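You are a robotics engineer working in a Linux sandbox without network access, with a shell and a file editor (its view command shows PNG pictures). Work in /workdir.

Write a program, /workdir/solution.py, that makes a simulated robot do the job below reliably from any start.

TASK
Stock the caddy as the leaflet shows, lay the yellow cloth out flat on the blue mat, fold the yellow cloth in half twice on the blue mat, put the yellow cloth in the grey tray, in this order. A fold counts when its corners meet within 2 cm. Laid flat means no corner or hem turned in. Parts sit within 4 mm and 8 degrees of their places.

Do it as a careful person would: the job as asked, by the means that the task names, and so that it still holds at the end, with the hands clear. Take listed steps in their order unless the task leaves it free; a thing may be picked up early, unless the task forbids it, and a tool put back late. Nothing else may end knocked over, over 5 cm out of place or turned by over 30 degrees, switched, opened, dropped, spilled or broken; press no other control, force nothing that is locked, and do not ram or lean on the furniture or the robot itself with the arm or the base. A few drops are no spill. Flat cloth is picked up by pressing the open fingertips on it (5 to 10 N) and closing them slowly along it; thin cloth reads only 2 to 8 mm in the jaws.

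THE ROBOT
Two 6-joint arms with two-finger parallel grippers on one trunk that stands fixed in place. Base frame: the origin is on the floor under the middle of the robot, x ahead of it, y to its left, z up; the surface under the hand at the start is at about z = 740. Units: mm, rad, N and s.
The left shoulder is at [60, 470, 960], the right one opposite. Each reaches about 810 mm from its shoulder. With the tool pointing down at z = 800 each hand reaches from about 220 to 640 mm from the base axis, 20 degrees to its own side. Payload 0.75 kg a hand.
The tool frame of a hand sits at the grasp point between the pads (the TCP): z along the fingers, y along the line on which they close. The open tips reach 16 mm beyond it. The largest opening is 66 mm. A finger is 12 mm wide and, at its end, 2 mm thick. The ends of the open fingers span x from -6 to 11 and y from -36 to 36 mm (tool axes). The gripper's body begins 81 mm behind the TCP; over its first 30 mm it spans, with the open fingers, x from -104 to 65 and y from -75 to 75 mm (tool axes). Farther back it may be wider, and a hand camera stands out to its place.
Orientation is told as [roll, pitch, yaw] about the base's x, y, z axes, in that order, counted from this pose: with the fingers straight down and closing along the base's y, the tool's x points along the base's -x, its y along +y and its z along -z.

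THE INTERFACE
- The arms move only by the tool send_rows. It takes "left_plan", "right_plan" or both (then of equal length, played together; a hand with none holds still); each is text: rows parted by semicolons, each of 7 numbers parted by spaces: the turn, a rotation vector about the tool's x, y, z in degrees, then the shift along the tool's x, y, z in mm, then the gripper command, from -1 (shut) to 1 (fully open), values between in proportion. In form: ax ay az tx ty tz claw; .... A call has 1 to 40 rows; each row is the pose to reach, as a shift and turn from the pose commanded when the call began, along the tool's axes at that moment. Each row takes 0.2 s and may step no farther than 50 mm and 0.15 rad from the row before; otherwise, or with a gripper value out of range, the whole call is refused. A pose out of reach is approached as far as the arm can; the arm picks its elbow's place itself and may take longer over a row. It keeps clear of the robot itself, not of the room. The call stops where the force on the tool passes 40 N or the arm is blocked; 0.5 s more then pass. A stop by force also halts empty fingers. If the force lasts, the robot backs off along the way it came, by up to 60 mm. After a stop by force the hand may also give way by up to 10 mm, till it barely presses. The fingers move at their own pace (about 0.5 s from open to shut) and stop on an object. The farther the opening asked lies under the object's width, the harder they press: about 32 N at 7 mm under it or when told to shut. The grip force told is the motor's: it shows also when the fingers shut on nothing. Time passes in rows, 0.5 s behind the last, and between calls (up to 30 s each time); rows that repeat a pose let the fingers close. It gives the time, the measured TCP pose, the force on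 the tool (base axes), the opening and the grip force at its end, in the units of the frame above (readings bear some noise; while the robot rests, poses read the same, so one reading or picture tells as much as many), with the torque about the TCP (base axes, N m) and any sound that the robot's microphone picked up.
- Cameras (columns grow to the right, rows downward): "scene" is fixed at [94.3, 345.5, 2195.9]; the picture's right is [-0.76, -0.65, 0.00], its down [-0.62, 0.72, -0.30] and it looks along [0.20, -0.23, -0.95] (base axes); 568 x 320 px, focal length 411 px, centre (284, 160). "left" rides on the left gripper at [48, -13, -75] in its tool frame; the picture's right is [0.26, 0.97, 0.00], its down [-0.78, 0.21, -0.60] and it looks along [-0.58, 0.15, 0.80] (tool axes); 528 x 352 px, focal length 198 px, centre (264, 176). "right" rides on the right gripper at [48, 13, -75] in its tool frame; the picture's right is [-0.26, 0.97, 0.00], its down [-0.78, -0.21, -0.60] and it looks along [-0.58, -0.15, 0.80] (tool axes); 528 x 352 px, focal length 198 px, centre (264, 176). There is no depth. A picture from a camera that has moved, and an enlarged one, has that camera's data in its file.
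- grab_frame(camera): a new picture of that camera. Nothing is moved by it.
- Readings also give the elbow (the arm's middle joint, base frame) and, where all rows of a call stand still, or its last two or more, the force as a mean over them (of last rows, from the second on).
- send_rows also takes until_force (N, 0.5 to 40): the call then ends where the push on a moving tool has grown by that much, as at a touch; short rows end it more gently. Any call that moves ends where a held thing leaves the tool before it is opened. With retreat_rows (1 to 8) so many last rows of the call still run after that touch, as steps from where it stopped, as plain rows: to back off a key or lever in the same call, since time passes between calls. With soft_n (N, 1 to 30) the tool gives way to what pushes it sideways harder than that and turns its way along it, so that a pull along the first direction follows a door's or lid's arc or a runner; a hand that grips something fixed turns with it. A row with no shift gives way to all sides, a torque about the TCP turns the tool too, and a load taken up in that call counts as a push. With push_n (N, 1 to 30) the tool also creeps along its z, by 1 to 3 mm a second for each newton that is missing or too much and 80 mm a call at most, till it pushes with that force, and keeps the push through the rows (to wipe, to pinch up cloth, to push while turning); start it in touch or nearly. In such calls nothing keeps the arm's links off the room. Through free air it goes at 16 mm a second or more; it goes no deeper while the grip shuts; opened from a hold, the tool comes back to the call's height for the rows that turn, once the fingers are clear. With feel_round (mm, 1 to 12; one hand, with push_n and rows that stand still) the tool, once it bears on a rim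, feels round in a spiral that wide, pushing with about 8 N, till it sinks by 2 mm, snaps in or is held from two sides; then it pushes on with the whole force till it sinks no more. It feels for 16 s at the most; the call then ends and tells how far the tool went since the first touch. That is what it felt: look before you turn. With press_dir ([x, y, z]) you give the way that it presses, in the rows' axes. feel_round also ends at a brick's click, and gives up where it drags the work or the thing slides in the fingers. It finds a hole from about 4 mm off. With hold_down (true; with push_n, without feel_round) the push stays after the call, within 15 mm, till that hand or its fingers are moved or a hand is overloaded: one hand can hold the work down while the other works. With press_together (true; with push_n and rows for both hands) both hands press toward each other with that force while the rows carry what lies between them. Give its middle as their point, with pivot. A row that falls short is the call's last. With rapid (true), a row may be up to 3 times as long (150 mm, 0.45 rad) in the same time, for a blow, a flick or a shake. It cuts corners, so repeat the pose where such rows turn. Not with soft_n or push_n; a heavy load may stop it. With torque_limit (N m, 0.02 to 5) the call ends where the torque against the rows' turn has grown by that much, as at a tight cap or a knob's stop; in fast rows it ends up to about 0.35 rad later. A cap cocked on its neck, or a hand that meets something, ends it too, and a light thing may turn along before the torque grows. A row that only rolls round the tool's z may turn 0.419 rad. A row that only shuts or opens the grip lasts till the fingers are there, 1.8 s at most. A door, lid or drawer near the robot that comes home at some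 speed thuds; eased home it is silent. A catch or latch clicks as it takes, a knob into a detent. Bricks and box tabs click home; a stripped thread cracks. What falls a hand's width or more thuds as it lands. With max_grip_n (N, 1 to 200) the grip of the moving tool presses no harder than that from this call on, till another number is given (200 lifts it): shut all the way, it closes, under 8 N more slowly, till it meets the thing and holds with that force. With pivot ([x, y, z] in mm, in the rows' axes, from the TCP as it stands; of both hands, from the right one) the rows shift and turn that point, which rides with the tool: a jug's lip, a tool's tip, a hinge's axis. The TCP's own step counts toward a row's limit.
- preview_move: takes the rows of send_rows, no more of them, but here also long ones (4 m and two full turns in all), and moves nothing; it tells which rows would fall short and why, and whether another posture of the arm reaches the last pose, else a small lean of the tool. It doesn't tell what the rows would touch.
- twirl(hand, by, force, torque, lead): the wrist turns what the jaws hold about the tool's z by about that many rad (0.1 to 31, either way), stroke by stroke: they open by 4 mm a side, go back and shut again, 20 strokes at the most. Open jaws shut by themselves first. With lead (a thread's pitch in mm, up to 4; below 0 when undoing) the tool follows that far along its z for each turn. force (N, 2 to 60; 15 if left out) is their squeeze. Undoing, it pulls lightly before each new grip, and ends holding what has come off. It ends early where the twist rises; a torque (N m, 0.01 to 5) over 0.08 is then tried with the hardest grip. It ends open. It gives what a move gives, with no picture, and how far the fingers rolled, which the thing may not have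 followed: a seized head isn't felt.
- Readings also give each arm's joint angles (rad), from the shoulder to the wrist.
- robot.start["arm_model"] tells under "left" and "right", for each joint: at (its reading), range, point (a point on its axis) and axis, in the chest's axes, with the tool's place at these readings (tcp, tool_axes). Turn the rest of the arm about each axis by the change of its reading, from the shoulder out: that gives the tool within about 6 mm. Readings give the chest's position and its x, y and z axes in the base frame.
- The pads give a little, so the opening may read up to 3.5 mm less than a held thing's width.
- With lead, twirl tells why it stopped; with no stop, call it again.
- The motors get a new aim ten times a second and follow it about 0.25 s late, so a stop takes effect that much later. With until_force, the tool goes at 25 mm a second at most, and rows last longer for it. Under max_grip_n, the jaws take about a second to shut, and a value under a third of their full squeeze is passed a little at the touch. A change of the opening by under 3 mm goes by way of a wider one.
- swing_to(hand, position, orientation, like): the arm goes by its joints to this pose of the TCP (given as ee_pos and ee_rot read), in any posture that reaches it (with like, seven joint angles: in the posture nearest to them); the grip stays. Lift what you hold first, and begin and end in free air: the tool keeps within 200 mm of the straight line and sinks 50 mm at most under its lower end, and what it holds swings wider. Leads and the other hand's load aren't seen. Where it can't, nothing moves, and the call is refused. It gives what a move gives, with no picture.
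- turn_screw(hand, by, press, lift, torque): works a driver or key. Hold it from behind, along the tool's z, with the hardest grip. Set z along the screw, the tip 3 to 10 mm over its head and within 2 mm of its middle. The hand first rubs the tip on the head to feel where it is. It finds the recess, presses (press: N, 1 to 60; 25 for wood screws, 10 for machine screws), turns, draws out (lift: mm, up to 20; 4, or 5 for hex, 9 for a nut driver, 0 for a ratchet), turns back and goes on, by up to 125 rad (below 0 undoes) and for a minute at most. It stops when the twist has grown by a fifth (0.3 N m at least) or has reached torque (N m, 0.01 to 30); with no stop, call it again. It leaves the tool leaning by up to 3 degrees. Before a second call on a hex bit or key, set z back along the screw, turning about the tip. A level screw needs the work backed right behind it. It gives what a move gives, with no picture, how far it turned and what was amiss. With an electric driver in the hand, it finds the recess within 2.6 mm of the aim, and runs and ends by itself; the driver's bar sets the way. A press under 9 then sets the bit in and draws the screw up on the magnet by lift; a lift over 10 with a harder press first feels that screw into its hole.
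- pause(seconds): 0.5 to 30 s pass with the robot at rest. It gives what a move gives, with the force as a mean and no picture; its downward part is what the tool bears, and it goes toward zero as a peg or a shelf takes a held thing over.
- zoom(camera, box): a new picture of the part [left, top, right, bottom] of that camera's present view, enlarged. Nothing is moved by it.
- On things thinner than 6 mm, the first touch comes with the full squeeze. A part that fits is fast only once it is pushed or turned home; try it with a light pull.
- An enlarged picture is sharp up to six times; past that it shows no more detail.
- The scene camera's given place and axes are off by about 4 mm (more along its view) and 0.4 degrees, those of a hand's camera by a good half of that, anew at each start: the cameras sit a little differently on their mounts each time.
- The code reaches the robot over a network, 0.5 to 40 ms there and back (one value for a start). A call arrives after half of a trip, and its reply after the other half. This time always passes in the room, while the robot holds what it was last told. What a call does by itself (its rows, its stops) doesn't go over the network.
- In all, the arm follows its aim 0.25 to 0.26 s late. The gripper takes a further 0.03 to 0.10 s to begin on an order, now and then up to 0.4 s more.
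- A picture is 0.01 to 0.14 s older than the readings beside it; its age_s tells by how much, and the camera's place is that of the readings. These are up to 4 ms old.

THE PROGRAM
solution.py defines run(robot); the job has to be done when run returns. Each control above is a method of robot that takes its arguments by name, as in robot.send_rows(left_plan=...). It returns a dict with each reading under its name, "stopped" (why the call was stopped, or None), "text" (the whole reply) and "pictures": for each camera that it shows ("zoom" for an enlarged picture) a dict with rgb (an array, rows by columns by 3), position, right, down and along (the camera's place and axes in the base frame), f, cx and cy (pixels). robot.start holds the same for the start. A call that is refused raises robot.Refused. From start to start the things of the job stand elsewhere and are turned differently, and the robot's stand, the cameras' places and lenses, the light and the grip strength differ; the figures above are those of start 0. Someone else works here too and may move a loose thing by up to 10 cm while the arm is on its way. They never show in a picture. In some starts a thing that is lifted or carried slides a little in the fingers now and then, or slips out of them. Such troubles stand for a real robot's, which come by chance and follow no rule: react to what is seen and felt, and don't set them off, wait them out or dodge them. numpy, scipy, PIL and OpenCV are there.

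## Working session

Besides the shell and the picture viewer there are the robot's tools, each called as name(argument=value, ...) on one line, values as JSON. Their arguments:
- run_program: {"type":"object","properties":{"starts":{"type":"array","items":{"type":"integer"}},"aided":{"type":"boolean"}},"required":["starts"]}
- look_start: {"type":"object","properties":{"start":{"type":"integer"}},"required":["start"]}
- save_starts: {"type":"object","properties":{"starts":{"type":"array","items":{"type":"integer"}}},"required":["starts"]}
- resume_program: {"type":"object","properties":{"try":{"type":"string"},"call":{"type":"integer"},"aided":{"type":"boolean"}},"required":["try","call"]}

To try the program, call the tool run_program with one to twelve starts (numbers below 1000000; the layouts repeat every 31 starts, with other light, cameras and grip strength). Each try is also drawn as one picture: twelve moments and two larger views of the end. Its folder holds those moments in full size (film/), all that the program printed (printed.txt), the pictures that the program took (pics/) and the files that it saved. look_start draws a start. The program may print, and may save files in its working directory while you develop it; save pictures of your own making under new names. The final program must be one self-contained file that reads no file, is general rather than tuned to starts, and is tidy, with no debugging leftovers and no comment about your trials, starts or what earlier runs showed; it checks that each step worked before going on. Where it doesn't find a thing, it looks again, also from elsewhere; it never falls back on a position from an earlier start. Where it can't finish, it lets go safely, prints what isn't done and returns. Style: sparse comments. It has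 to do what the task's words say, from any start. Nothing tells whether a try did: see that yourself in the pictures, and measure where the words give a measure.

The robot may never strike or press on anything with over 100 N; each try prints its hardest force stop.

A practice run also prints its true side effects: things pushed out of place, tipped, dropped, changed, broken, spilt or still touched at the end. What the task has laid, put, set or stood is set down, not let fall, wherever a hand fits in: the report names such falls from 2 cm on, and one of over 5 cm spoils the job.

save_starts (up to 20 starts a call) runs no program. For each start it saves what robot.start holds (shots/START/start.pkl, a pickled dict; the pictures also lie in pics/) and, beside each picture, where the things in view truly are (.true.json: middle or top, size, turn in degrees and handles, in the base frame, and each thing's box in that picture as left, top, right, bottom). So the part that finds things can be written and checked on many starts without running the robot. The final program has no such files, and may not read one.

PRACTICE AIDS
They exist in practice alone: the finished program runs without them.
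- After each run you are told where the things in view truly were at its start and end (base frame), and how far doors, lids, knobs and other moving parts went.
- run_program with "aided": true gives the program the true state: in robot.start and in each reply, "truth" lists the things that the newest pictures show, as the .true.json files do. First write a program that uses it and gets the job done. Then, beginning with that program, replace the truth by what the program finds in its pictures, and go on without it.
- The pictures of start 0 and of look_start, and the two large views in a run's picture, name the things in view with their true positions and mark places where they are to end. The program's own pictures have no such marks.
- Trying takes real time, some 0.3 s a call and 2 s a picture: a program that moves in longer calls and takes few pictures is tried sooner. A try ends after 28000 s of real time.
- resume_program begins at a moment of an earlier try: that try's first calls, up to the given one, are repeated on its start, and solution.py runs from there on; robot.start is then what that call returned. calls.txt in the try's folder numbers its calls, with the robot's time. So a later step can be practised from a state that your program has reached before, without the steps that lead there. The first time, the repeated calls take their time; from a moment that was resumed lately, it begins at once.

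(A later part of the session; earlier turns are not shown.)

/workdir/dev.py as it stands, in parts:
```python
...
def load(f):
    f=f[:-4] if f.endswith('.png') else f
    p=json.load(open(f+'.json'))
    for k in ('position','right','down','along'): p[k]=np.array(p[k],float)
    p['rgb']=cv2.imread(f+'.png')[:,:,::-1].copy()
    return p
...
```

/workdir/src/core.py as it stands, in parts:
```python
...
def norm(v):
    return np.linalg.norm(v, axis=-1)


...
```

View /workdir/v/a.png

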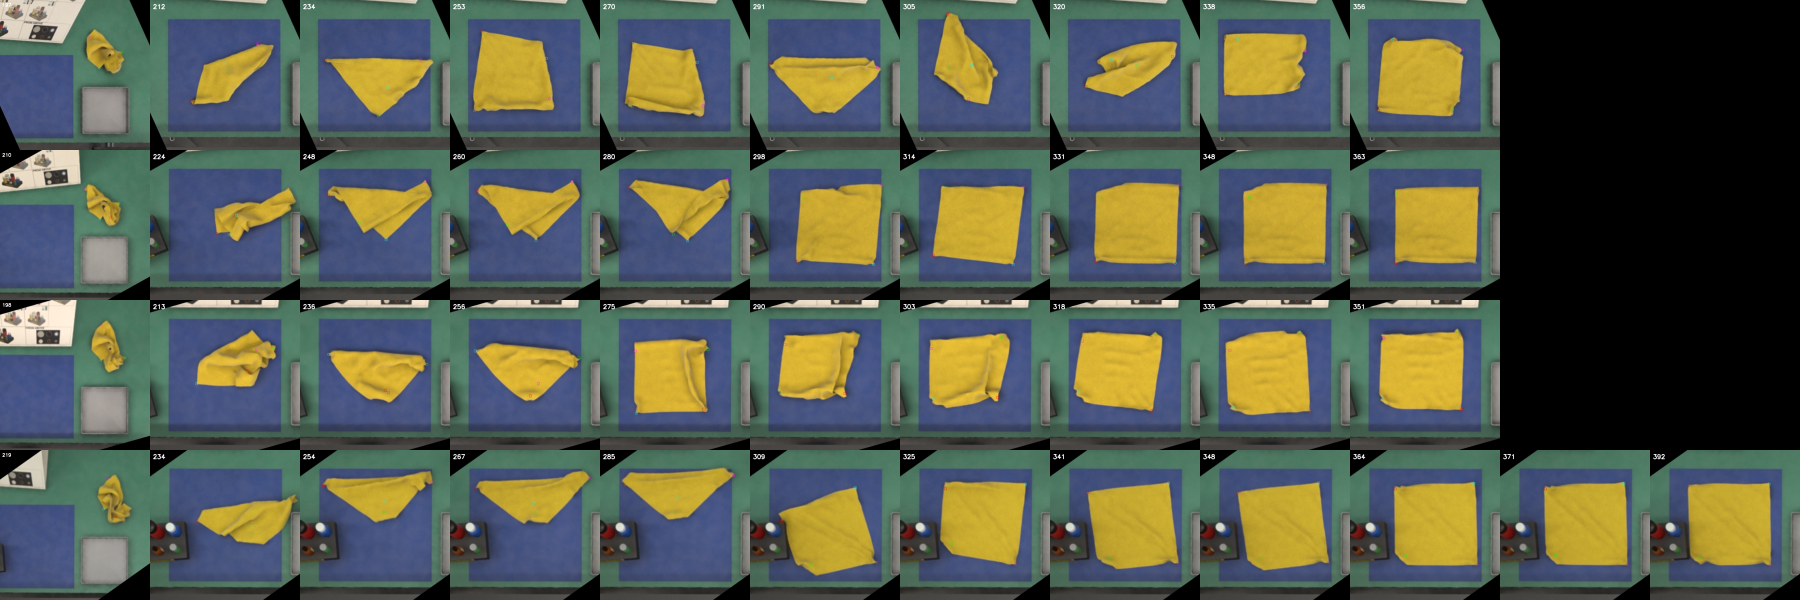

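```bash
cd /workdir && python3 - <<'EOF'
import pickle,numpy as np
for n in ('081','083','084','086','087'):
    L=pickle.load(open(f'runs/{n}_start75/log.pkl','rb'))
    for i in (10,11,12):
        r=L[i-1]['reply'];print(n,i,r['left_ee_pos'],r.get('left_mean force',r['left_contact_force']),r['right_ee_pos'],r.get('right_mean force',r['right_contact_force']))
import glob
F=[]
for d in glob.glob('runs/079*'):
    L=pickle.load(open(d+'/log.pkl','rb'))
    for l in open(d+'/notes.txt'):
        if ' nipped' in l:
            i=int(l.split()[0][1:-1]);r=L[i-1]['reply'];F.append([np.linalg.norm(r[h+'_contact_force']) for h in('left','right')])
print(np.percentile(F,[10,50,90,100],axis=0))
EOF
cat src/job.py; sed -n 1,75p src/stock.py
```

```text
081 10 [302.4, 4.8, 768.8] [-2.6, 4.1, 2.4] [294.4, -75.4, 763.3] [1.0, 1.2, 1.9]
081 11 [302.4, 4.6, 766.4] [-1.8, 6.7, 19.4] [293.4, -77.9, 759.3] [1.1, 2.3, 11.0]
081 12 [297.5, 4.3, 766.5] [-0.8, 0.7, 1.8] [290.0, -77.6, 759.1] [1.7, 1.2, 3.8]
083 10 [291.7, 2.2, 766.9] [-1.4, 2.7, 4.1] [292.5, -97.7, 763.1] [0.8, 0.4, 2.0]
083 11 [291.6, 2.2, 766.4] [0.5, -1.1, 16.5] [291.6, -99.6, 758.7] [1.7, 1.2, 9.8]
083 12 [297.1, 0.5, 766.2] [-5.1, 4.8, 20.6] [300.6, -96.9, 759.3] [-6.0, -4.8, 17.9]
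084 10 [298.6, -0.8, 769.1] [-2.6, 3.3, 2.2] [293.0, -97.2, 762.5] [0.5, 0.9, 2.0]
084 11 [299.0, -0.5, 766.7] [-2.2, 2.9, 16.6] [291.7, -99.1, 759.1] [0.3, 0.5, 11.7]
084 12 [297.7, -2.6, 766.7] [-1.19, 1.99, 17.62] [290.6, -99.1, 759.5] [0.12, 1.36, 15.06]
086 10 [297.9, 1.2, 769.5] [-3.1, 4.2, 2.2] [295.8, -95.4, 762.1] [0.7, 0.3, 1.9]
086 11 [298.2, 1.7, 766.5] [-2.2, 3.3, 16.6] [295.2, -96.8, 759.2] [0.9, 1.4, 12.2]
086 12 [308.7, -2.6, 766.8] [-5.3, 3.3, 17.0] [307.3, -94.7, 759.4] [-4.7, -4.1, 18.4]
087 10 [292.5, 2.3, 766.6] [-1.8, 2.2, 3.8] [294.1, -104.9, 764.3] [0.1, 0.3, 2.1]
087 11 [292.5, 2.3, 766.1] [0.5, -1.8, 15.5] [291.8, -107.9, 759.2] [3.2, 3.7, 10.6]
087 12 [299.1, 0.1, 766.5] [-5.1, 5.5, 21.0] [301.4, -105.1, 759.7] [-6.1, -2.8, 15.6]
[[ 2.36742295 13.38888491]
 [19.88748375 20.60673019]
 [25.02945846 25.21485643]
 [39.26155881 29.39625827]]


# ---------------------------------------------------------------- looking round

HIGH = TABLE + 290


class Worker:
    def __init__(self, body, world):
        self.body, self.world = body, world

    def room(self, arm, T, gap, ignore=()):
        """The least distance of hand, forearm and load, at this pose, from the other things."""
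        X = arm.shape(T, gap, 1)
        X += [apply(T @ p.local(), p.hull()) for p in self.world.parts if p.holder is arm and p not in ignore]
        return self.world.clearance(np.vstack(X), ignore)

    def way_to(self, arm, T):
        """Up, across above whatever stands between, and down to T."""
        A = arm.goal
        for z in np.arange(max(min(A[2, 3], T[2, 3]), TABLE + 50), HIGH + 200, 25):
            up, over = (arm.within_reach(shifted(P, max(0, z - P[2, 3]) * UP)) for P in (A, T))
            way = [up] + arm.route(up, over)
            if z > HIGH or all(self.room(arm, P, OPEN) > 16 for P in way[1:-1]):
                return way + [T]
        return arm.route(A, T)

    def travel(self, arm, T, **options):
        arm.trim *= .5
        return self.body.move(arm, *self.way_to(arm, T), **{'speed': 230., 'rest': 1, **options})

    def park(self, arm):
        self.travel(arm, arm.pointing(at(arm.shoulder[:2] * [1, 1.35] + [270, 0], HIGH)))

    def find_mat(self):
        world = self.world
        for arm in (None, self.body.left):
            if arm:
                self.park(arm)
            view = world.look('scene')
            if world.search(world.mat, [view]) and world.fit(view, world.mat):
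                return view
        raise Failed('the blue mat was not found')

    def calibrate(self, arm):
        """Look at the mat in several postures to learn how arm and camera truly stand."""
        world, views, fitted = self.world, [], 0
        out = toward(arm.bearing(world.mat.xy))
        distance = norm(world.mat.xy - arm.shoulder[:2])
        for back, aside, z, spin, lean in ((90, 110, 300, -1.3, -.1), (170, 0, 400, 0, -.2),
                                           (90, -110, 300, 1.3, -.1), (260, 0, 220, 0, .25)):
            p = at(arm.shoulder[:2] + out * min(distance - back, 500) + perp(out) * aside, TABLE + z)
            self.travel(arm, arm.pointing(p, arm.bearing(p) + spin, lean), opening=OPEN)
            views.append(world.look(arm.side))
            fitted += bool(world.fit(views[-1], world.mat))
        if fitted < 2:
            raise Failed('the %s hand camera does not find the mat' % arm.side)
        return views

    def sweep(self, arm, stations):
        views = []
        for bearing, distance, spin in stations:
            bearing, spin = np.sign(arm.shoulder[1]) * np.array([bearing, spin])
            p = at(arm.shoulder[:2] + toward(bearing) * distance, HIGH + 20)
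            self.travel(arm, arm.pointing(p, bearing + spin))
            views += [self.world.look(arm.side)]
        return views + [self.overview()]

    def overview(self):
        return self.world.zoom('scene', block((TABLE, 230, 800, -120, 640), (TABLE + 120, 230, 800, -120, 640), (2, 2, 2)))

    def locate(self, thing, views, near=None):
        world = self.world
        before = thing.base, world.x.copy(), world.P.copy()
        if world.search(thing, views, near):
            if isinstance(thing, Leaflet) or any([world.fit(view, thing, .45) for view in views]):
                return True
        thing.base, world.x[:], world.P = before
        return False

    def seek(self, thing):
        """Look for a thing from more and more places."""
        views = []
        for stations in ([(-.9, 470, 0), (-.1, 400, 0)], [(-.5, 560, .9), (-1.1, 300, -.6), (.2, 500, -1)]):
            views += self.sweep(self.body.right if thing is self.world.tray else self.body.left, stations)
            if self.locate(thing, views):
                return views
        raise Failed('the %s was not found' % thing.name)

    def refresh(self, views, *others):
        """Follow whatever has been moved since it was last seen."""
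        world = self.world
        for thing in world.things[3:]:
            if thing.base is not None and not (thing.holder or thing.stocked or thing in others) \
                    and world.gone(thing, views):
                note('GONE', thing.name)
                self.locate(thing, views, thing.xy)
        for part in world.parts:
            if part.stocked:
                world.put(part, pose(world.caddy.seat(part)))

    def survey(self):
        body, world = self.body, self.world
        for arm in body.arms.values():
            body.swing(arm, arm.tool)
        self.park(body.right)
        scene = self.find_mat()
        views = self.calibrate(body.left)
        views = self.sweep(body.left, [(-.5, 520, .3), (0, 480, -.4), (0, 250, -.3)]) + views + [scene]
        for thing in world.things[1:]:
            if not self.locate(thing, views) and thing is not world.tray:
                self.seek(thing)
        return views  # DEV


# ---------------------------------------------------------------- stocking the caddy

class Slipped(Exception):
    pass


class Stocker(Worker):
    SPINS = np.radians(np.arange(-165, 166, 15))

    def __init__(self, body, world):
        super().__init__(body, world)
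        self.arm, self.caddy = body.left, world.caddy

    def best(self, options, gap, ignore):
        """Of these (tool pose, pose to come from, cost), the one within reach that leaves the hand most room."""
        arm, chosen, merit = self.arm, None, -np.inf
        for T, before, cost in sorted(options, key=lambda o: o[2]):
            if 15 - cost > merit and arm.reaches(T) and arm.reaches(before):
                cost += 12 * max(0, .7 - arm.joints(T)[4])
                room = min(self.room(arm, blend(T, before, t), gap, ignore) for t in (0, .5, 1))
                room = min(room, 15, np.vstack(arm.shape(T, gap, 0))[:, 2].min() - TABLE)
                if room > 1 and room - cost > merit:
                    chosen, merit = T, room - cost
        note('best', ignore[0].name, merit)
        return chosen

    def grasp_for(self, part, gap, back, *ignore):
        p = apply(part.pose, part.grip_at * UP)
        poses = [(leaning(p, self.arm.bearing(p) + spin, lean), 2 * abs(spin) + 9 * abs(lean))
                 for spin in self.SPINS for lean in np.arange(-.9, 1.25, .1) if lean * np.cos(spin) > -.35]
        return self.best([(T, drawn_back(T, back), cost) for T, cost in poses], gap, [part, *ignore])

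    def clear_way_to(self, part, gap, back):
        nearer = [p for p in self.world.parts if not p.stocked and norm(p.xy - part.xy) < 230
                  and norm(p.xy - self.arm.shoulder[:2]) < norm(part.xy - self.arm.shoulder[:2])]
        if not nearer:
            raise Failed('the hand cannot get at the %s' % part.name)
        other = min(nearer, key=lambda p: (self.grasp_for(part, gap, back, p) is None, norm(p.xy - part.xy)))
        if self.pick(other):
            self.stand_aside(other, part.xy)

    def holds(self, part):
        return abs(self.arm.gap - 2 * part.radius + 1.5) < 6

    def pick(self, part):
        """Take the standing part. False if it was not where it had been seen, or not caught."""
        arm, body, world = self.arm, self.body, self.world
        gap, back = min(OPEN, 2 * part.radius + 22), part.height - part.grip_at + TIP + 18
        T = self.grasp_for(part, gap, back)
        if T is None:
            self.clear_way_to(part, gap, back)
            return False
        self.travel(arm, drawn_back(T, back), opening=OPEN)
        self.refresh([world.look(arm.side), self.overview()])
        if norm(part.xy - T[:2, 3]) > 12:
            return False
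        world.loosen(part.slot, [3, 3, 0, 0, 0, 0])
        if not world.fit(world.zoom(arm.side, apply(part.pose, part.hull(10))), part, .4):
            self.seek(part)
            return False
        T = pose(apply(part.pose, part.grip_at * UP), T[:3, :3])
        body.move(arm, drawn_back(T, back - 14), opening=gap, speed=70)
        for z in (12, 0):
            body.correct(arm)
            body.move(arm, drawn_back(T, z), speed=90)
            note('down', arm.tool[:3, 3] - arm.goal[:3, 3], arm.force)
            if arm.tool[2, 3] - T[2, 3] > z + 9:
                body.move(arm, drawn_back(T, back))
                return False
        body.jaws([arm], 2 * part.radius + 5)
        body.jaws([arm], max(0, 2 * part.radius - 14))
        note('closed', arm.gap)
        if not self.holds(part):
```

```bash
cd /workdir && cat runs/079_start80/notes.txt | cut -c1-200 | head -20; grep -n "class \|    def \|^def " src/vision.py; sed -n '/^def colour/,/^class Thing/p;/^class Mat/,/^class Tray/p;/    def search/,/    def gone/p' src/vision.py | head -150; ls runs/079_start80/pics
```

```text
[4] search blue mat [266. -76.] 25.00 0.52 1003
[6] search blue mat [242. -52.] 30.00 0.57 950
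[6] fit blue mat scene 10 / 73 rms 0.79 y 0.51 d [-0.02  1.3  -0.   -0.   -0.   -0.05]
[6] Traceback (most recent call last):
  File "solution.py", line 1905, in run
    main(Logged(robot))
    ~~~~^^^^^^^^^^^^^^^
  File "solution.py", line 1974, in run
    k.survey()
    ~~~~~~~~^^
  File "solution.py", line 1016, in survey
    scene = self.find_mat()
  File "solution.py", line 952, in find_mat
    raise Failed('the blue mat was not found')
<run_path>.Failed: the blue mat was not found

[6] real 8.37 cpu 0.69
9:def colour_classes(rgb):
22:class View:
23:    """A picture with its colours balanced and classed; what the robot hides has class 0."""
25:    def __init__(self, world, camera, picture):
43:    def robot_mask(self):
57:    def pose(self, x=None):
64:    def pixels(self, X):
67:    def project(self, X):
70:    def on_plane(self, uv, z):
76:    def read(self, image, uv):
83:    def find_edges(self, uv, normal, reach, inner, outer, lenience):
103:def ring(count):
107:def outline(half, spacing):
119:def edge_set(X, out, inner, outer, along=None):
125:class Thing:
131:    def __init__(self, name):
136:    def local(self, x=None):
140:    def pose(self):
144:    def xy(self):
148:    def yaw(self):
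151:    def bonus(self, view, place):
154:    def hides(self, eye, X):
158:class Slab(Thing):
159:    def __init__(self, name, size, colour, around, period):
165:    def probes(self):
171:    def hull(self, margin=0.):
175:    def edges(self, eye):
180:    def beyond(self, xy):
184:    def distance(self, X):
189:class Tray(Slab):
192:    def __init__(self):
195:    def distance(self, X):
200:class Caddy(Slab):
204:    def __init__(self, parts):
208:    def probes(self):
212:    def bonus(self, view, place):
223:    def edges(self, eye):
227:    def hides(self, eye, X):
231:    def seat(self, part):
235:class Leaflet(Thing):
241:    def face(self, across, up):
244:    def probes(self):
249:    def distance(self, X):
256:class Part(Thing):
261:    def __init__(self, name, profile, cap_from, colour, cap_colour, grip_at, hole, bore):
268:    def radius_at(self, z):
271:    def probes(self):
277:    def hull(self, margin=0.):
281:    def crosses(self, eye, X, before):
290:    def hides(self, eye, X):
293:    def edges(self, eye):
316:    def distance(self, X):
321:def leaflet_parts():
341:class World:
344:    def __init__(self, body):
362:    def forget(self, slot, spread):
366:    def loosen(self, slot, spread):
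369:    def put(self, thing, T, spread=None, holder=None):
373:    def tie_fingertips(self, arm):
381:    def look(self, camera):
384:    def zoom(self, camera, points):
398:    def ground(self, xy):
404:    def rate(self, thing, views, xy, yaw):
413:            def place(X):
426:    def gone(self, thing, views):
432:    def search(self, thing, views, near=None, within=150.):
459:    def seen_from(self, view, thing, x):
466:    def visible_edges(self, view, thing, T):
480:    def fit(self, view, thing, least=.5):
515:    def clearance(self, X, ignore=()):
def colour_classes(rgb):
    logs = np.log(rgb + 8)
    a, b = logs[..., 0] - logs[..., 1], logs[..., 2] - logs[..., 1]
    light = rgb.mean(-1)
    grey = (abs(a - .01) < .19) & (abs(b + .04) < .2)
    rules = [(light < 22, DARK), (a > .78 - .35 * np.minimum(b + .3, 0), RED),
             ((a > np.maximum(.25, -.45 * b)) & (b > -1.1), BROWN),
             ((a > -.1) & (b < -.42), YELLOW), ((a < -.3) & (b < -.41), GREEN),
             ((a < -.39) & (b > .2), BLUE), ((a < .05) & (b > .16), MAT),
             ((a < -.18), BENCH), (grey & (light < 98), DARK), (grey, PALE)]
    return np.select([r for r, _ in rules], [c for _, c in rules], OTHER).astype(np.uint16)


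class View:
    """A picture with its colours balanced and classed; what the robot hides has class 0."""

    def __init__(self, world, camera, picture):
        self.world, self.arm = world, world.body.arms.get(camera)
        self.f, self.centre = picture['f'], np.array([picture['cx'], picture['cy']])
        self.told = camera_pose(picture)
        if self.arm:
            self.q = self.arm.joints(self.told @ inv(self.arm.mount))
        rgb = cv2.GaussianBlur(np.asarray(picture['rgb'], np.float32), (0, 0), .7)
        r, g, b = rgb.transpose(2, 0, 1)
        samples = [((g > 1.3 * r) & (g < 1.95 * r) & (g > 1.04 * b) & (b > 1.06 * r), (78, 120, 98)),
                   ((b > 1.3 * g) & (b < 2 * g) & (g > r) & (g < 1.5 * r) & (b > 50), (69, 82, 128))]
        seen, colour = max(samples, key=lambda s: s[0].sum())
        if seen.sum() > 3000:
            world.gains[camera] = np.float32(colour / np.median(rgb[seen], 0))
        self.rgb = rgb * world.gains.get(camera, 1)
        self.size = np.array(rgb.shape[1::-1])
        self.colours = colour_classes(self.rgb)
        self.classes = self.colours * ~self.robot_mask()

    def robot_mask(self):
        mask = np.zeros(self.rgb.shape[:2], np.uint8)
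        into = inv(self.pose())
        for arm in self.world.body.arms.values():
            pieces = arm.shape(arm.tool, arm.gap)[:4 if arm is self.arm else None]
            for piece in pieces:
                X = apply(into, piece)
                if (X[:, 2] > 8).sum() > 2:
                    cv2.fillConvexPoly(mask, cv2.convexHull(np.int32(self.pixels(X[X[:, 2] > 8]))), 1)
        spread = int(self.f * (.03 if self.arm else .01))
        near = cv2.dilate(mask, np.ones((2 * spread + 1,) * 2, np.uint8))
        dark = cv2.dilate(np.uint8(self.colours & (DARK | PALE | OTHER) > 0) * near, np.ones((5, 5), np.uint8))
        return dark > 0

    def pose(self, x=None):
        x = self.world.x if x is None else x
        if not self.arm:
            return self.told @ nudge(x[SCENE])
        error = x[ARM[self.arm.side]]
        return self.arm.true_pose(self.q, error) @ self.arm.camera_on_tool(error)

    def pixels(self, X):
        return X[..., :2] / np.maximum(X[..., 2:], 1) * self.f + self.centre - .5

    def project(self, X):
        return self.pixels(apply(inv(self.pose()), X))

    def on_plane(self, uv, z):
        C = self.pose()
        d = (np.asarray(uv, float) + .5 - self.centre) / self.f
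        d = d @ C[:3, :2].T + C[:3, 2]
        return C[:3, 3] + d * ((z - C[2, 3]) / np.minimum(d[..., 2:], -1e-3))

    def read(self, image, uv):
        """The image at these pixels, 0 outside it."""
        flat = np.clip(uv, -9, 9000).astype(np.float32).reshape(-1, 2)
        rows = np.resize(flat, (-(-len(flat) // 4096), 4096, 2))
        out = cv2.remap(image, rows, None, cv2.INTER_LINEAR if image.dtype == np.float32 else cv2.INTER_NEAREST)
        return out.reshape(-1, *image.shape[2:])[:len(flat)].reshape(uv.shape[:-1] + image.shape[2:])

    def find_edges(self, uv, normal, reach, inner, outer, lenience):
        """How far along each normal the picture has an edge, at best from an inner to an outer class."""
        s = np.arange(-np.ceil(reach.max()) - 3, np.ceil(reach.max()) + 3.1, .5)
        line = uv[:, None] + s[:, None] * normal[:, None]
        rgb, classes = self.read(self.rgb, line), self.read(self.classes, line)
        fits = (classes[:, :-10] & inner[:, None] > 0) & (classes[:, 10:] & outer[:, None] > 0)
        step = rgb[:, 6:-4] - rgb[:, 4:-6]
        shade = (outer == DARK)[:, None]
        strength = np.where(shade, np.maximum(-step.sum(-1), 0) / 1.7, norm(step))
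        fits &= np.where(shade, rgb[:, 10:].sum(-1) < .88 * rgb[:, :-10].sum(-1), classes[:, :-10] != classes[:, 10:])
        s = s[5:-5]
        rated = strength * np.maximum(fits, lenience) * (abs(s) <= reach[:, None]) * (1 - .3 * abs(s) / reach[:, None])
        best = rated.argmax(1)
        near = np.clip(best[:, None] + np.arange(-3, 4), 0, len(s) - 1)
        weights = np.take_along_axis(strength, near, 1) ** 2 + 1e-9
        return (weights * s[near]).sum(1) / weights.sum(1), rated.max(1) > 3.5


# ---------------------------------------------------------------- things

def ring(count):
    return np.c_[toward(np.arange(count) * 2 * np.pi / count).T, np.zeros(count)]


def outline(half, spacing):
    """Points on a rectangle's sides and their outward normals."""
    points, normals = [], []
    for out in ring(4).round():
        side = np.cross(UP, out)
        length = abs(side[:2]) @ half - 5
        for t in np.linspace(-length, length, int(2 * length / spacing) + 2):
            points.append(out * at(half, 0) + t * side)
            normals.append(out)
    return np.array(points), np.array(normals)


def edge_set(X, out, inner, outer, along=None):
    along = np.cross(UP, out) if along is None else along
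    return [np.broadcast_to(v, np.shape(X)) for v in (X, along, out)] + \
        [np.broadcast_to(v, len(X)) for v in (inner, outer)]


class Thing:
    def search(self, thing, views, near=None, within=150.):
        """Put the thing where the views show it best; False if they do not show it."""
        xy = np.stack(np.meshgrid(*[np.arange(*r, thing.grid) for r in WORK_AREA]), -1).reshape(-1, 2)
        if near is not None:
            xy = xy[norm(xy - near) < within]
        if isinstance(thing, (Part, Caddy)):
            xy = xy[norm(xy - self.body.left.shoulder[:2]) < 830]
        for other in self.things[1:3]:
            if other.base is not None and other is not thing:
                xy = xy[other.distance(apply(inv(other.pose), np.c_[xy, np.full(len(xy), TABLE)])) > 0]
        X, colour = thing.probes()[0]
        if not isinstance(thing, Leaflet):
            X = X[::3] * UP if isinstance(thing, Part) else ring(8) * (thing.half.min() - 12) + X[0]
        X = np.c_[xy, np.full(len(xy), TABLE)][:, None] + X[:9]
        classes = np.hstack([view.read(view.classes, view.project(X)) for view in views])
        xy = xy[(classes & colour > 0).sum(1) > (.6 if isinstance(thing, Slab) else .25) * (classes > 0).sum(1) + .5]
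        if not len(xy):
            return False
        scores = np.array([self.rate(thing, views, xy, np.full(len(xy), yaw)) for yaw in thing.yaws])
        turn, spot = np.unravel_index(scores.argmax(), scores.shape)
        note('search', thing.name, xy[spot], np.degrees(thing.yaws[turn]), scores.max(), len(xy))
        if scores.max() < thing.least:
            return False
        z = self.ground(xy[spot]) if isinstance(thing, Part) else TABLE
        self.put(thing, pose(at(xy[spot], z), rot(0, 0, thing.yaws[turn])))
        return True

    def seen_from(self, view, thing, x):
        """The thing's pose in the camera's frame under the state x."""
        T = thing.local(x)
        if thing.holder is view.arm is not None:
            return inv(view.arm.camera_on_tool(x[ARM[view.arm.side]])) @ T
        return inv(view.pose(x) @ nudge(x[SHAKE])) @ T
000_left.json
000_left.png
000_right.json
000_right.png
000_scene.json
000_scene.png
005_scene.json
005_scene.png
007_scene.json
007_scene.png
```

```bash
cd /workdir && wc src/*.py && cat build.sh ed.py && cat src/core.py
```

```text
   538   3643  29859 src/cloth.py
   465   3216  26298 src/cloth_072.py
   490   3365  27474 src/cloth_076.py
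   386   2086  15370 src/core.py
    27    228   1569 src/core0.py
    20     47    976 src/exp1.py
     8     10    395 src/exp10.py
     9     15    337 src/exp11.py
    50    123   3282 src/exp12.py
    16     28    926 src/exp13.py
    15     37    983 src/exp14.py
    11     16    671 src/exp15.py
    20     52   1478 src/exp16.py
    11     18    711 src/exp17.py
    11     16    472 src/exp18.py
    17     30    947 src/exp19.py
    18     48    934 src/exp2.py
    26     46   1491 src/exp20.py
    22     55   1035 src/exp21.py
    22     49   1364 src/exp22.py
    48    160   3043 src/exp23.py
     6     10    163 src/exp3.py
    17     36    745 src/exp4.py
    16     56   1059 src/exp5.py
    10     11    312 src/exp6.py
    45    129   2901 src/exp7.py
    23     53   1447 src/exp8.py
    33     94   2232 src/exp9.py
    33     93   1643 src/expl.py
   107    879   6964 src/fold.py
   174   1327  10552 src/fold_072.py
    97    830   6401 src/fold_076.py
   114    886   6999 src/fold_old.py
   113    569   5002 src/job.py
  1962  12075  97503 src/keep070.py
    84    599   5028 src/logger.py
   212   1131  10163 src/stock.py
   523   3257  25291 src/vision.py
  5799  35323 304020 total
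#!/bin/bash
cd /workdir; cat src/core.py src/vision.py src/job.py src/stock.py src/cloth.py src/fold.py src/logger.py src/$1.py > solution.py; python3 -m py_compile solution.py; date
def sub(f,*pairs):
    f='/workdir/src/'+f+'.py';s=open(f).read()
    for a,b in zip(pairs[::2],pairs[1::2]):
        assert s.count(a)==1,(s.count(a),a)
        s=s.replace(a,b)
    open(f,'w').write(s)
def redef(f,name,new):
    """replace the def/class that begins with `name` (with its indent)"""
    f='/workdir/src/'+f+'.py';L=open(f).read().split('\n')
    k=[i for i,l in enumerate(L) if l.startswith(name)];assert len(k)==1,(name,k)
    i=k[0];ind=len(name)-len(name.lstrip());j=i+1
    while j<len(L) and (not L[j].strip() or len(L[j])-len(L[j].lstrip())>ind): j+=1
    while not L[j-1].strip(): j-=1
    L[i:j]=new.strip('\n').split('\n') if new else []
    open(f,'w').write('\n'.join(L))
"""Stock the cleaning caddy, then spread, fold and tray the yellow cloth."""
import functools
import itertools
import re

import cv2
import numpy as np
from scipy.spatial import cKDTree
from scipy.spatial.transform import Rotation

HANDS = ('left', 'right')
UP = np.array([0., 0., 1.])
TABLE = 740.
MAT_TOP = TABLE + 2
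OPEN = 66.
TIP = 16.


class Failed(Exception):
    pass


# ---------------------------------------------------------------- geometry

def norm(v):
    return np.linalg.norm(v, axis=-1)


def unit(v):
    v = np.asarray(v, float)
    return v / (norm(v)[..., None] + 1e-12)


def at(xy, z):
    return np.array([xy[0], xy[1], z], float)


def heading(v):
    return np.arctan2(v[1], v[0])


def toward(angle):
    return np.array([np.cos(angle), np.sin(angle)])


def perp(v):
    return np.array([-v[1], v[0]])


def wrap(angle, period=2 * np.pi):
    return (angle + period / 2) % period - period / 2


def rot(x, y=None, z=None):
    return cv2.Rodrigues(np.array(x if y is None else [x, y, z], float))[0]


def rotvec(R):
    return Rotation.from_matrix(R).as_rotvec()


def pose(p=(0, 0, 0), R=np.eye(3)):
    T = np.eye(4)
    T[:3, :3], T[:3, 3] = R, p
    return T


def nudge(x):
    return pose(x[:3], rot(x[3:6]))


def inv(T):
    return pose(-T[:3, :3].T @ T[:3, 3], T[:3, :3].T)


def apply(T, X):
    return np.asarray(X, float) @ T[:3, :3].T + T[:3, 3]


def shifted(T, d):
    return pose(T[:3, 3] + d, T[:3, :3])


def drawn_back(T, distance):
    return shifted(T, -distance * T[:3, 2])


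def blend(A, B, t):
    turn = rotvec(A[:3, :3].T @ B[:3, :3])
    return pose(A[:3, 3] + t * (B[:3, 3] - A[:3, 3]), A[:3, :3] @ rot(t * turn))


def resampled(poses, count):
    places = np.arange(1, count) * (len(poses) - 1) / count
    return [blend(poses[int(t)], poses[int(t) + 1], t % 1) for t in places] + poses[-1:]


def leaning(p, yaw, lean):
    """Tool at p, its jaws closing level and across yaw, its fingers leaning toward yaw."""
    return pose(p, rot(0, 0, yaw) @ rot(0, -lean, 0) @ DOWN)


def tips(T):
    return T[:3, 3] + TIP * T[:3, 2]


def camera_pose(picture):
    axes = np.array([picture['right'], picture['down'], picture['along']]).T
    return pose(picture['position'], Rotation.from_matrix(axes).as_matrix())


# ---------------------------------------------------------------- arms

UPPER = np.array([59.55, 0., 300.])
FORE = 300.
WRIST = 199.8
FLANGE = np.array([[0., 0., 1.], [0., 1., 0.], [-1., 0., 0.]])
DOWN = np.diag([-1., 1., -1.])
REACH = 590.
STIFFNESS = np.array([43., 265., 227., 78., 37., 10.])
FRICTION = np.array([.002, .011, .008, .001, .003, .001])


def block(low, high, counts):
    """Points through a solid between two rectangles, each given as (z, x0, x1, y0, y1)."""
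    u, v, w = (g.ravel() for g in np.meshgrid(*[np.linspace(0, 1, n) for n in counts]))
    z, x0, x1, y0, y1 = np.outer(low, 1 - w) + np.outer(high, w)
    return np.c_[x0 + u * (x1 - x0), y0 + v * (y1 - y0), z]


@functools.lru_cache(None)
def hand_shape(side, gap):
    """Convex pieces of a hand in its tool frame; the first two are the fingers' ends."""
    g, cam = gap / 2, -13 if side == 'left' else 13
    end = block((TIP, -6, 6, g, g + 2), (-45, -29, 29, g + 5, g + 27), (4, 2, 7))
    root = block((-45, -29, 29, g + 5, g + 27), (-72, -24, 24, g + 5, g + 28), (4, 2, 3))
    return [end, end * [1, -1, 1], root, root * [1, -1, 1],
            block((-72, -22, 22, -75, 75), (-97, -22, 22, -75, 75), (4, 11, 2)),
            block((-73, 22, 66, cam - 11, cam + 11), (-96, 22, 66, cam - 11, cam + 11), (4, 3, 2)),
            block((-103, -105, -28, -24, 24), (-148, -105, -28, -24, 24), (6, 4, 3)),
            block((-97, -30, 30, -28, 28), (-225, -30, 30, -32, 32), (3, 3, 6))]


class Arm:
    """Kinematics of one arm, as its motors read it and as it truly stands."""

    def __init__(self, side, model, chest):
        self.side = side
        self.shoulder = np.array(model['point'][1]) + np.round(chest)
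        self.limits = np.delete(np.array(model['range']), 2, 0)
        self.error = np.zeros(21)
        self.mount = None
        self.read = self.aim = self.goal = None
        self.gap = self.opening = OPEN
        self.way = np.zeros(6)
        self.trim = np.zeros(6)

    def elbow(self, q):
        return self.shoulder + rot(0, 0, q[0]) @ rot(0, q[1], 0) @ UPPER

    def forward(self, q):
        R = rot(0, 0, q[0]) @ rot(0, q[1], 0)
        p = self.shoulder + R @ UPPER
        R = R @ rot(0, q[2] - np.pi / 2, 0) @ rot(q[3], 0, 0)
        p = p + R[:, 0] * FORE
        R = R @ rot(0, q[4], 0) @ rot(q[5], 0, 0)
        return pose(p + R[:, 0] * WRIST, R @ FLANGE)

    def joints(self, T):
        w = T[:3, 3] - WRIST * T[:3, 2] - self.shoulder
        upper = norm(UPPER)
        d = np.clip(norm(w), 50, upper + FORE - 1)
        slope = np.arctan2(norm(w[:2]), w[2])
        a = slope - np.arccos((upper ** 2 + d * d - FORE ** 2) / (2 * upper * d))
        b = slope + np.arccos((FORE ** 2 + d * d - upper ** 2) / (2 * FORE * d))
        a -= np.arctan2(UPPER[0], UPPER[2])
        M = (rot(0, 0, heading(w)) @ rot(0, b - np.pi / 2, 0)).T @ T[:3, :3] @ FLANGE.T
        return np.array([heading(w), a, b - a, np.arctan2(M[1, 0], -M[2, 0]),
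                         np.arccos(np.clip(M[0, 0], -1, 1)), np.arctan2(M[0, 1], M[0, 2])])

    def reaches(self, T, spare=0.):
        q = self.joints(T)
        return (norm(T[:3, 3] - WRIST * T[:3, 2] - self.shoulder) < REACH + 3 - spare
                and q[4] > .15 and abs(q[3]) < 1.9
                and (q > self.limits[:, 0] + .15).all() and (q < self.limits[:, 1] - .15).all())

    def true_pose(self, q, error=None):
        e = self.error if error is None else error
        base = pose(self.shoulder) @ nudge(e[6:12]) @ pose(-self.shoulder)
        bend = e[12:15] * np.sin([q[1] + .2, q[1] + q[2], q[1] + q[2] + q[4]])
        return base @ self.forward(q + e[:6] + [0, bend[0], bend[1], 0, bend[2], 0])

    def camera_on_tool(self, error=None):
        e = self.error if error is None else error
        return self.mount @ nudge(e[15:21])

    def joints_for(self, T):
        guess = T
        for _ in range(4):
            q = self.joints(guess)
            guess = self.forward(q) @ inv(self.true_pose(q)) @ T
        return self.joints(guess)

    @property
    def q(self):
        return self.joints(self.read)

    @property
    def tool(self):
        return self.true_pose(self.q)

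    def shape(self, T, gap, links=4):
        """Convex pieces of the hand and of so many links behind it, in the base frame."""
        q = self.joints(T)
        pieces = [apply(T, piece) for piece in hand_shape(self.side, round(gap))]
        chain = [T[:3, 3] - WRIST * T[:3, 2], self.elbow(q),
                 self.shoulder + rot(0, 0, q[0]) @ rot(0, q[1], 0) @ (UPPER * UP),
                 self.shoulder, at(self.shoulder, TABLE + 60)]
        for a, b, r in zip(chain, chain[1:], (32, 45, 35, 75)[:links]):
            along, across = unit(b - a), at(perp(toward(q[0])), 0)
            frame = pose(a, np.c_[np.cross(across, along), across, along])
            pieces.append(apply(frame, block((-20, -r, r, -r - 14, r + 14),
                                             (norm(b - a) + 20, -r, r, -r - 14, r + 14), (2, 3, 7))))
        return pieces

    def lead(self, q, way):
        """How far the motors must aim past q to beat gravity and friction."""
        out = np.sin(q[1] + .2)
        sag = np.array([0, -.007 - .016 * out, -.008 * np.sin(q[1] + q[2]), 0, 0, 0])
        return sag + way * FRICTION * [1, .5 + out, 1, 1, 1, 1] + self.trim

    def bend_for(self, q, force):
        """How far the motors must aim past q for the fingertips to press down with this force."""
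        rise = np.array([tips(self.forward(q + d))[2] for d in np.eye(6) * 1e-3]) - tips(self.forward(q))[2]
        return -force * rise / STIFFNESS

    @property
    def grips(self):
        return self.gap > self.opening + .5

    def bearing(self, p):
        return heading(np.asarray(p)[:2] - self.shoulder[:2])

    def pointing(self, p, yaw=None, lean=0., length=WRIST):
        """Tool at p, fingers down, leaning outward by at least `lean` and as far as reach needs."""
        b = self.bearing(p)
        R = rot(0, 0, b if yaw is None else yaw) @ DOWN
        axis = at(-perp(toward(b)), 0)
        while lean < 1.2 and norm(p - length * (rot(lean * axis) @ R)[:, 2] - self.shoulder) > REACH:
            lean += .01
        return pose(p, rot(lean * axis) @ R)

    def tips_at(self, p, yaw=None, lean=0.):
        """As pointing, for the point between the fingertips."""
        T = self.pointing(p, yaw, lean, WRIST + TIP)
        return shifted(T, -TIP * T[:3, 2])

    def route(self, A, B):
        """A straight way from A to B on which the wrist stays within its range."""
        qa, qb = self.joints(A), self.joints(B)
        n = int(max(norm(B[:3, 3] - A[:3, 3]) / 40, abs(qb - qa).max() / .22)) + 1
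        return [self.within_reach(pose(blend(A, B, t)[:3, 3], self.forward(qa + t * (qb - qa))[:3, :3]))
                for t in np.arange(1, n) / n] + [B]

    def within_reach(self, T):
        w = T[:3, 3] - WRIST * T[:3, 2] - self.shoulder
        return shifted(T, -unit(w * [1, 1, 0]) * max(0, norm(w) - REACH))


class Body:
    """The robot's controls in terms of true tool poses."""

    def __init__(self, robot):
        self.robot = robot
        start = robot.start
        self.arms = {h: Arm(h, start['arm_model'][h], start['chest position']) for h in HANDS}
        self.left, self.right = self.arms['left'], self.arms['right']
        self.take(start)
        for arm in self.arms.values():
            arm.aim = arm.goal = arm.read
            arm.mount = inv(arm.read) @ camera_pose(start['pictures'][arm.side])

    def take(self, reply):
        self.reply = reply
        for h, arm in self.arms.items():
            R = Rotation.from_euler('xyz', reply[h + '_ee_rot']).as_matrix() @ DOWN
            arm.read = pose(reply[h + '_ee_pos'], R)
            arm.gap = reply[h + '_finger_gap']
            arm.force = np.array(reply.get(h + '_mean force', reply[h + '_contact_force']))

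    def swing(self, arm, T):
        q = arm.joints_for(T)
        arm.way = np.sign(q - arm.q)
        arm.trim[:] = 0
        aim = arm.forward(q + arm.lead(q, arm.way))
        sign = -1 if arm.side == 'left' else 1
        self.take(self.robot.swing_to(
            hand=arm.side, position=aim[:3, 3].tolist(),
            orientation=Rotation.from_matrix(aim[:3, :3] @ DOWN).as_euler('xyz').tolist(),
            like=np.insert(q * [sign, 1, 1, sign, 1, sign], 2, 0).tolist()))
        arm.aim, arm.goal = aim, T

    def play(self, rows, rapid=False):
        """rows: for each arm a list of (aimed pose, opening). True if all of them ran."""
        gripping = [arm for arm in rows if arm.grips and rows[arm][-1][1] <= arm.opening]
        while all(rows.values()):
            rows, plans = self.within_limits(rows, 3 if rapid else 1), {'rapid': True} if rapid else {}
            for arm, steps in rows.items():
                lines = []
                for T, opening in steps[:40]:
                    D = inv(arm.aim) @ T
                    numbers = [*np.degrees(rotvec(D[:3, :3])), *D[:3, 3], 2 * opening / OPEN - 1]
                    lines.append(' '.join('%.3f' % v for v in numbers))
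                plans[arm.side + '_plan'] = '; '.join(lines)
            self.take(self.robot.send_rows(**plans))
            slip = re.search(r'row (\d+).*left the tool', self.reply['stopped'] or '')
            done = int(slip[1]) if slip else 40
            for arm, steps in rows.items():
                arm.aim, arm.opening = steps[:done][-1]
            if self.reply['stopped'] or 'out of reach' in self.reply['text']:
                for arm in rows:
                    arm.aim = arm.read
                if not (slip and all(arm.grips for arm in gripping)):
                    for arm in rows:
                        arm.goal = arm.tool
                    return False
            rows = {arm: steps[done:] for arm, steps in rows.items()}
        return True

    def follow(self, paths, speed=150., opening=None, rest=0):
        """Lead the arms together through their lists of poses."""
        count = max(len(path) for path in paths.values())
        paths = {arm: resampled([arm.goal, *path], count) for arm, path in paths.items()}
        rows = {arm: [] for arm in paths}
        last = {arm: (arm.goal, arm.q) for arm in paths}
        for k in range(count):
            moves = [inv(last[arm][0]) @ path[k] for arm, path in paths.items()]
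            n = max(max(norm(D[:3, 3]) / (.2 * speed), norm(rotvec(D[:3, :3])) / .12) for D in moves)
            n = max(1, int(np.ceil(n)))
            for arm, path in paths.items():
                begin, before = last[arm]
                for i in range(1, n + 1):
                    q = arm.joints_for(blend(begin, path[k], i / n))
                    arm.way = np.clip(arm.way + (q - before) / .003, -1, 1)
                    rows[arm].append(arm.forward(q + arm.lead(q, arm.way)))
                    before = q
                last[arm] = path[k], before
        for arm, aims in rows.items():
            arm.goal = paths[arm][-1]
            rows[arm] = [(T, arm.opening if opening is None else opening) for T in aims + aims[-1:] * rest]
        return self.play(rows)

    @staticmethod
    def within_limits(rows, scale):
        fine = {arm: [(arm.aim, arm.opening)] for arm in rows}
        for row in zip(*rows.values()):
            steps = [inv(fine[arm][-1][0]) @ T for arm, (T, _) in zip(rows, row)]
            n = 1 + int(max(max(norm(D[:3, 3]) / 49, norm(rotvec(D[:3, :3])) / .145) for D in steps) / scale)
            for arm, (T, opening) in zip(rows, row):
                begin = fine[arm][-1][0]
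                fine[arm] += [(blend(begin, T, i / n), opening) for i in range(1, n + 1)]
        return {arm: steps[1:] for arm, steps in fine.items()}

    def move(self, arm, *poses, **options):
        return self.follow({arm: poses}, **options)

    def correct(self, *arms, share=1.):
        """From now on, make up for what these arms, free in the air, miss their goals by."""
        for arm in arms:
            arm.trim = np.clip(arm.trim + share * (arm.joints_for(arm.goal) - arm.q), -.04, .04)

    def jaws(self, arms, opening, steps=1, sink=0.):
        """Open or shut in even steps; rows that also move the hand keep an even pace."""
        shares = np.arange(1, steps + 1) / steps
        return self.play({arm: [(shifted(arm.aim, -sink * t * UP), arm.opening + t * (opening - arm.opening))
                                for t in [*shares, 1]] for arm in arms})

    def press(self, slides, stages):
        """At their goals, bear down through these stages of (force, opening), a row each, sliding by so much."""
        rows = {arm: [] for arm in slides}
        for arm, slide in slides.items():
            for (force, opening), t in zip(stages, np.linspace(0, 1, len(stages))):
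                q = arm.joints_for(shifted(arm.goal, t * slide))
                rows[arm].append((arm.forward(q + arm.lead(q, arm.way) + arm.bend_for(q, force)), opening))
            arm.goal = shifted(arm.goal, slide)
        return self.play({arm: steps + steps[-1:] for arm, steps in rows.items()})
```

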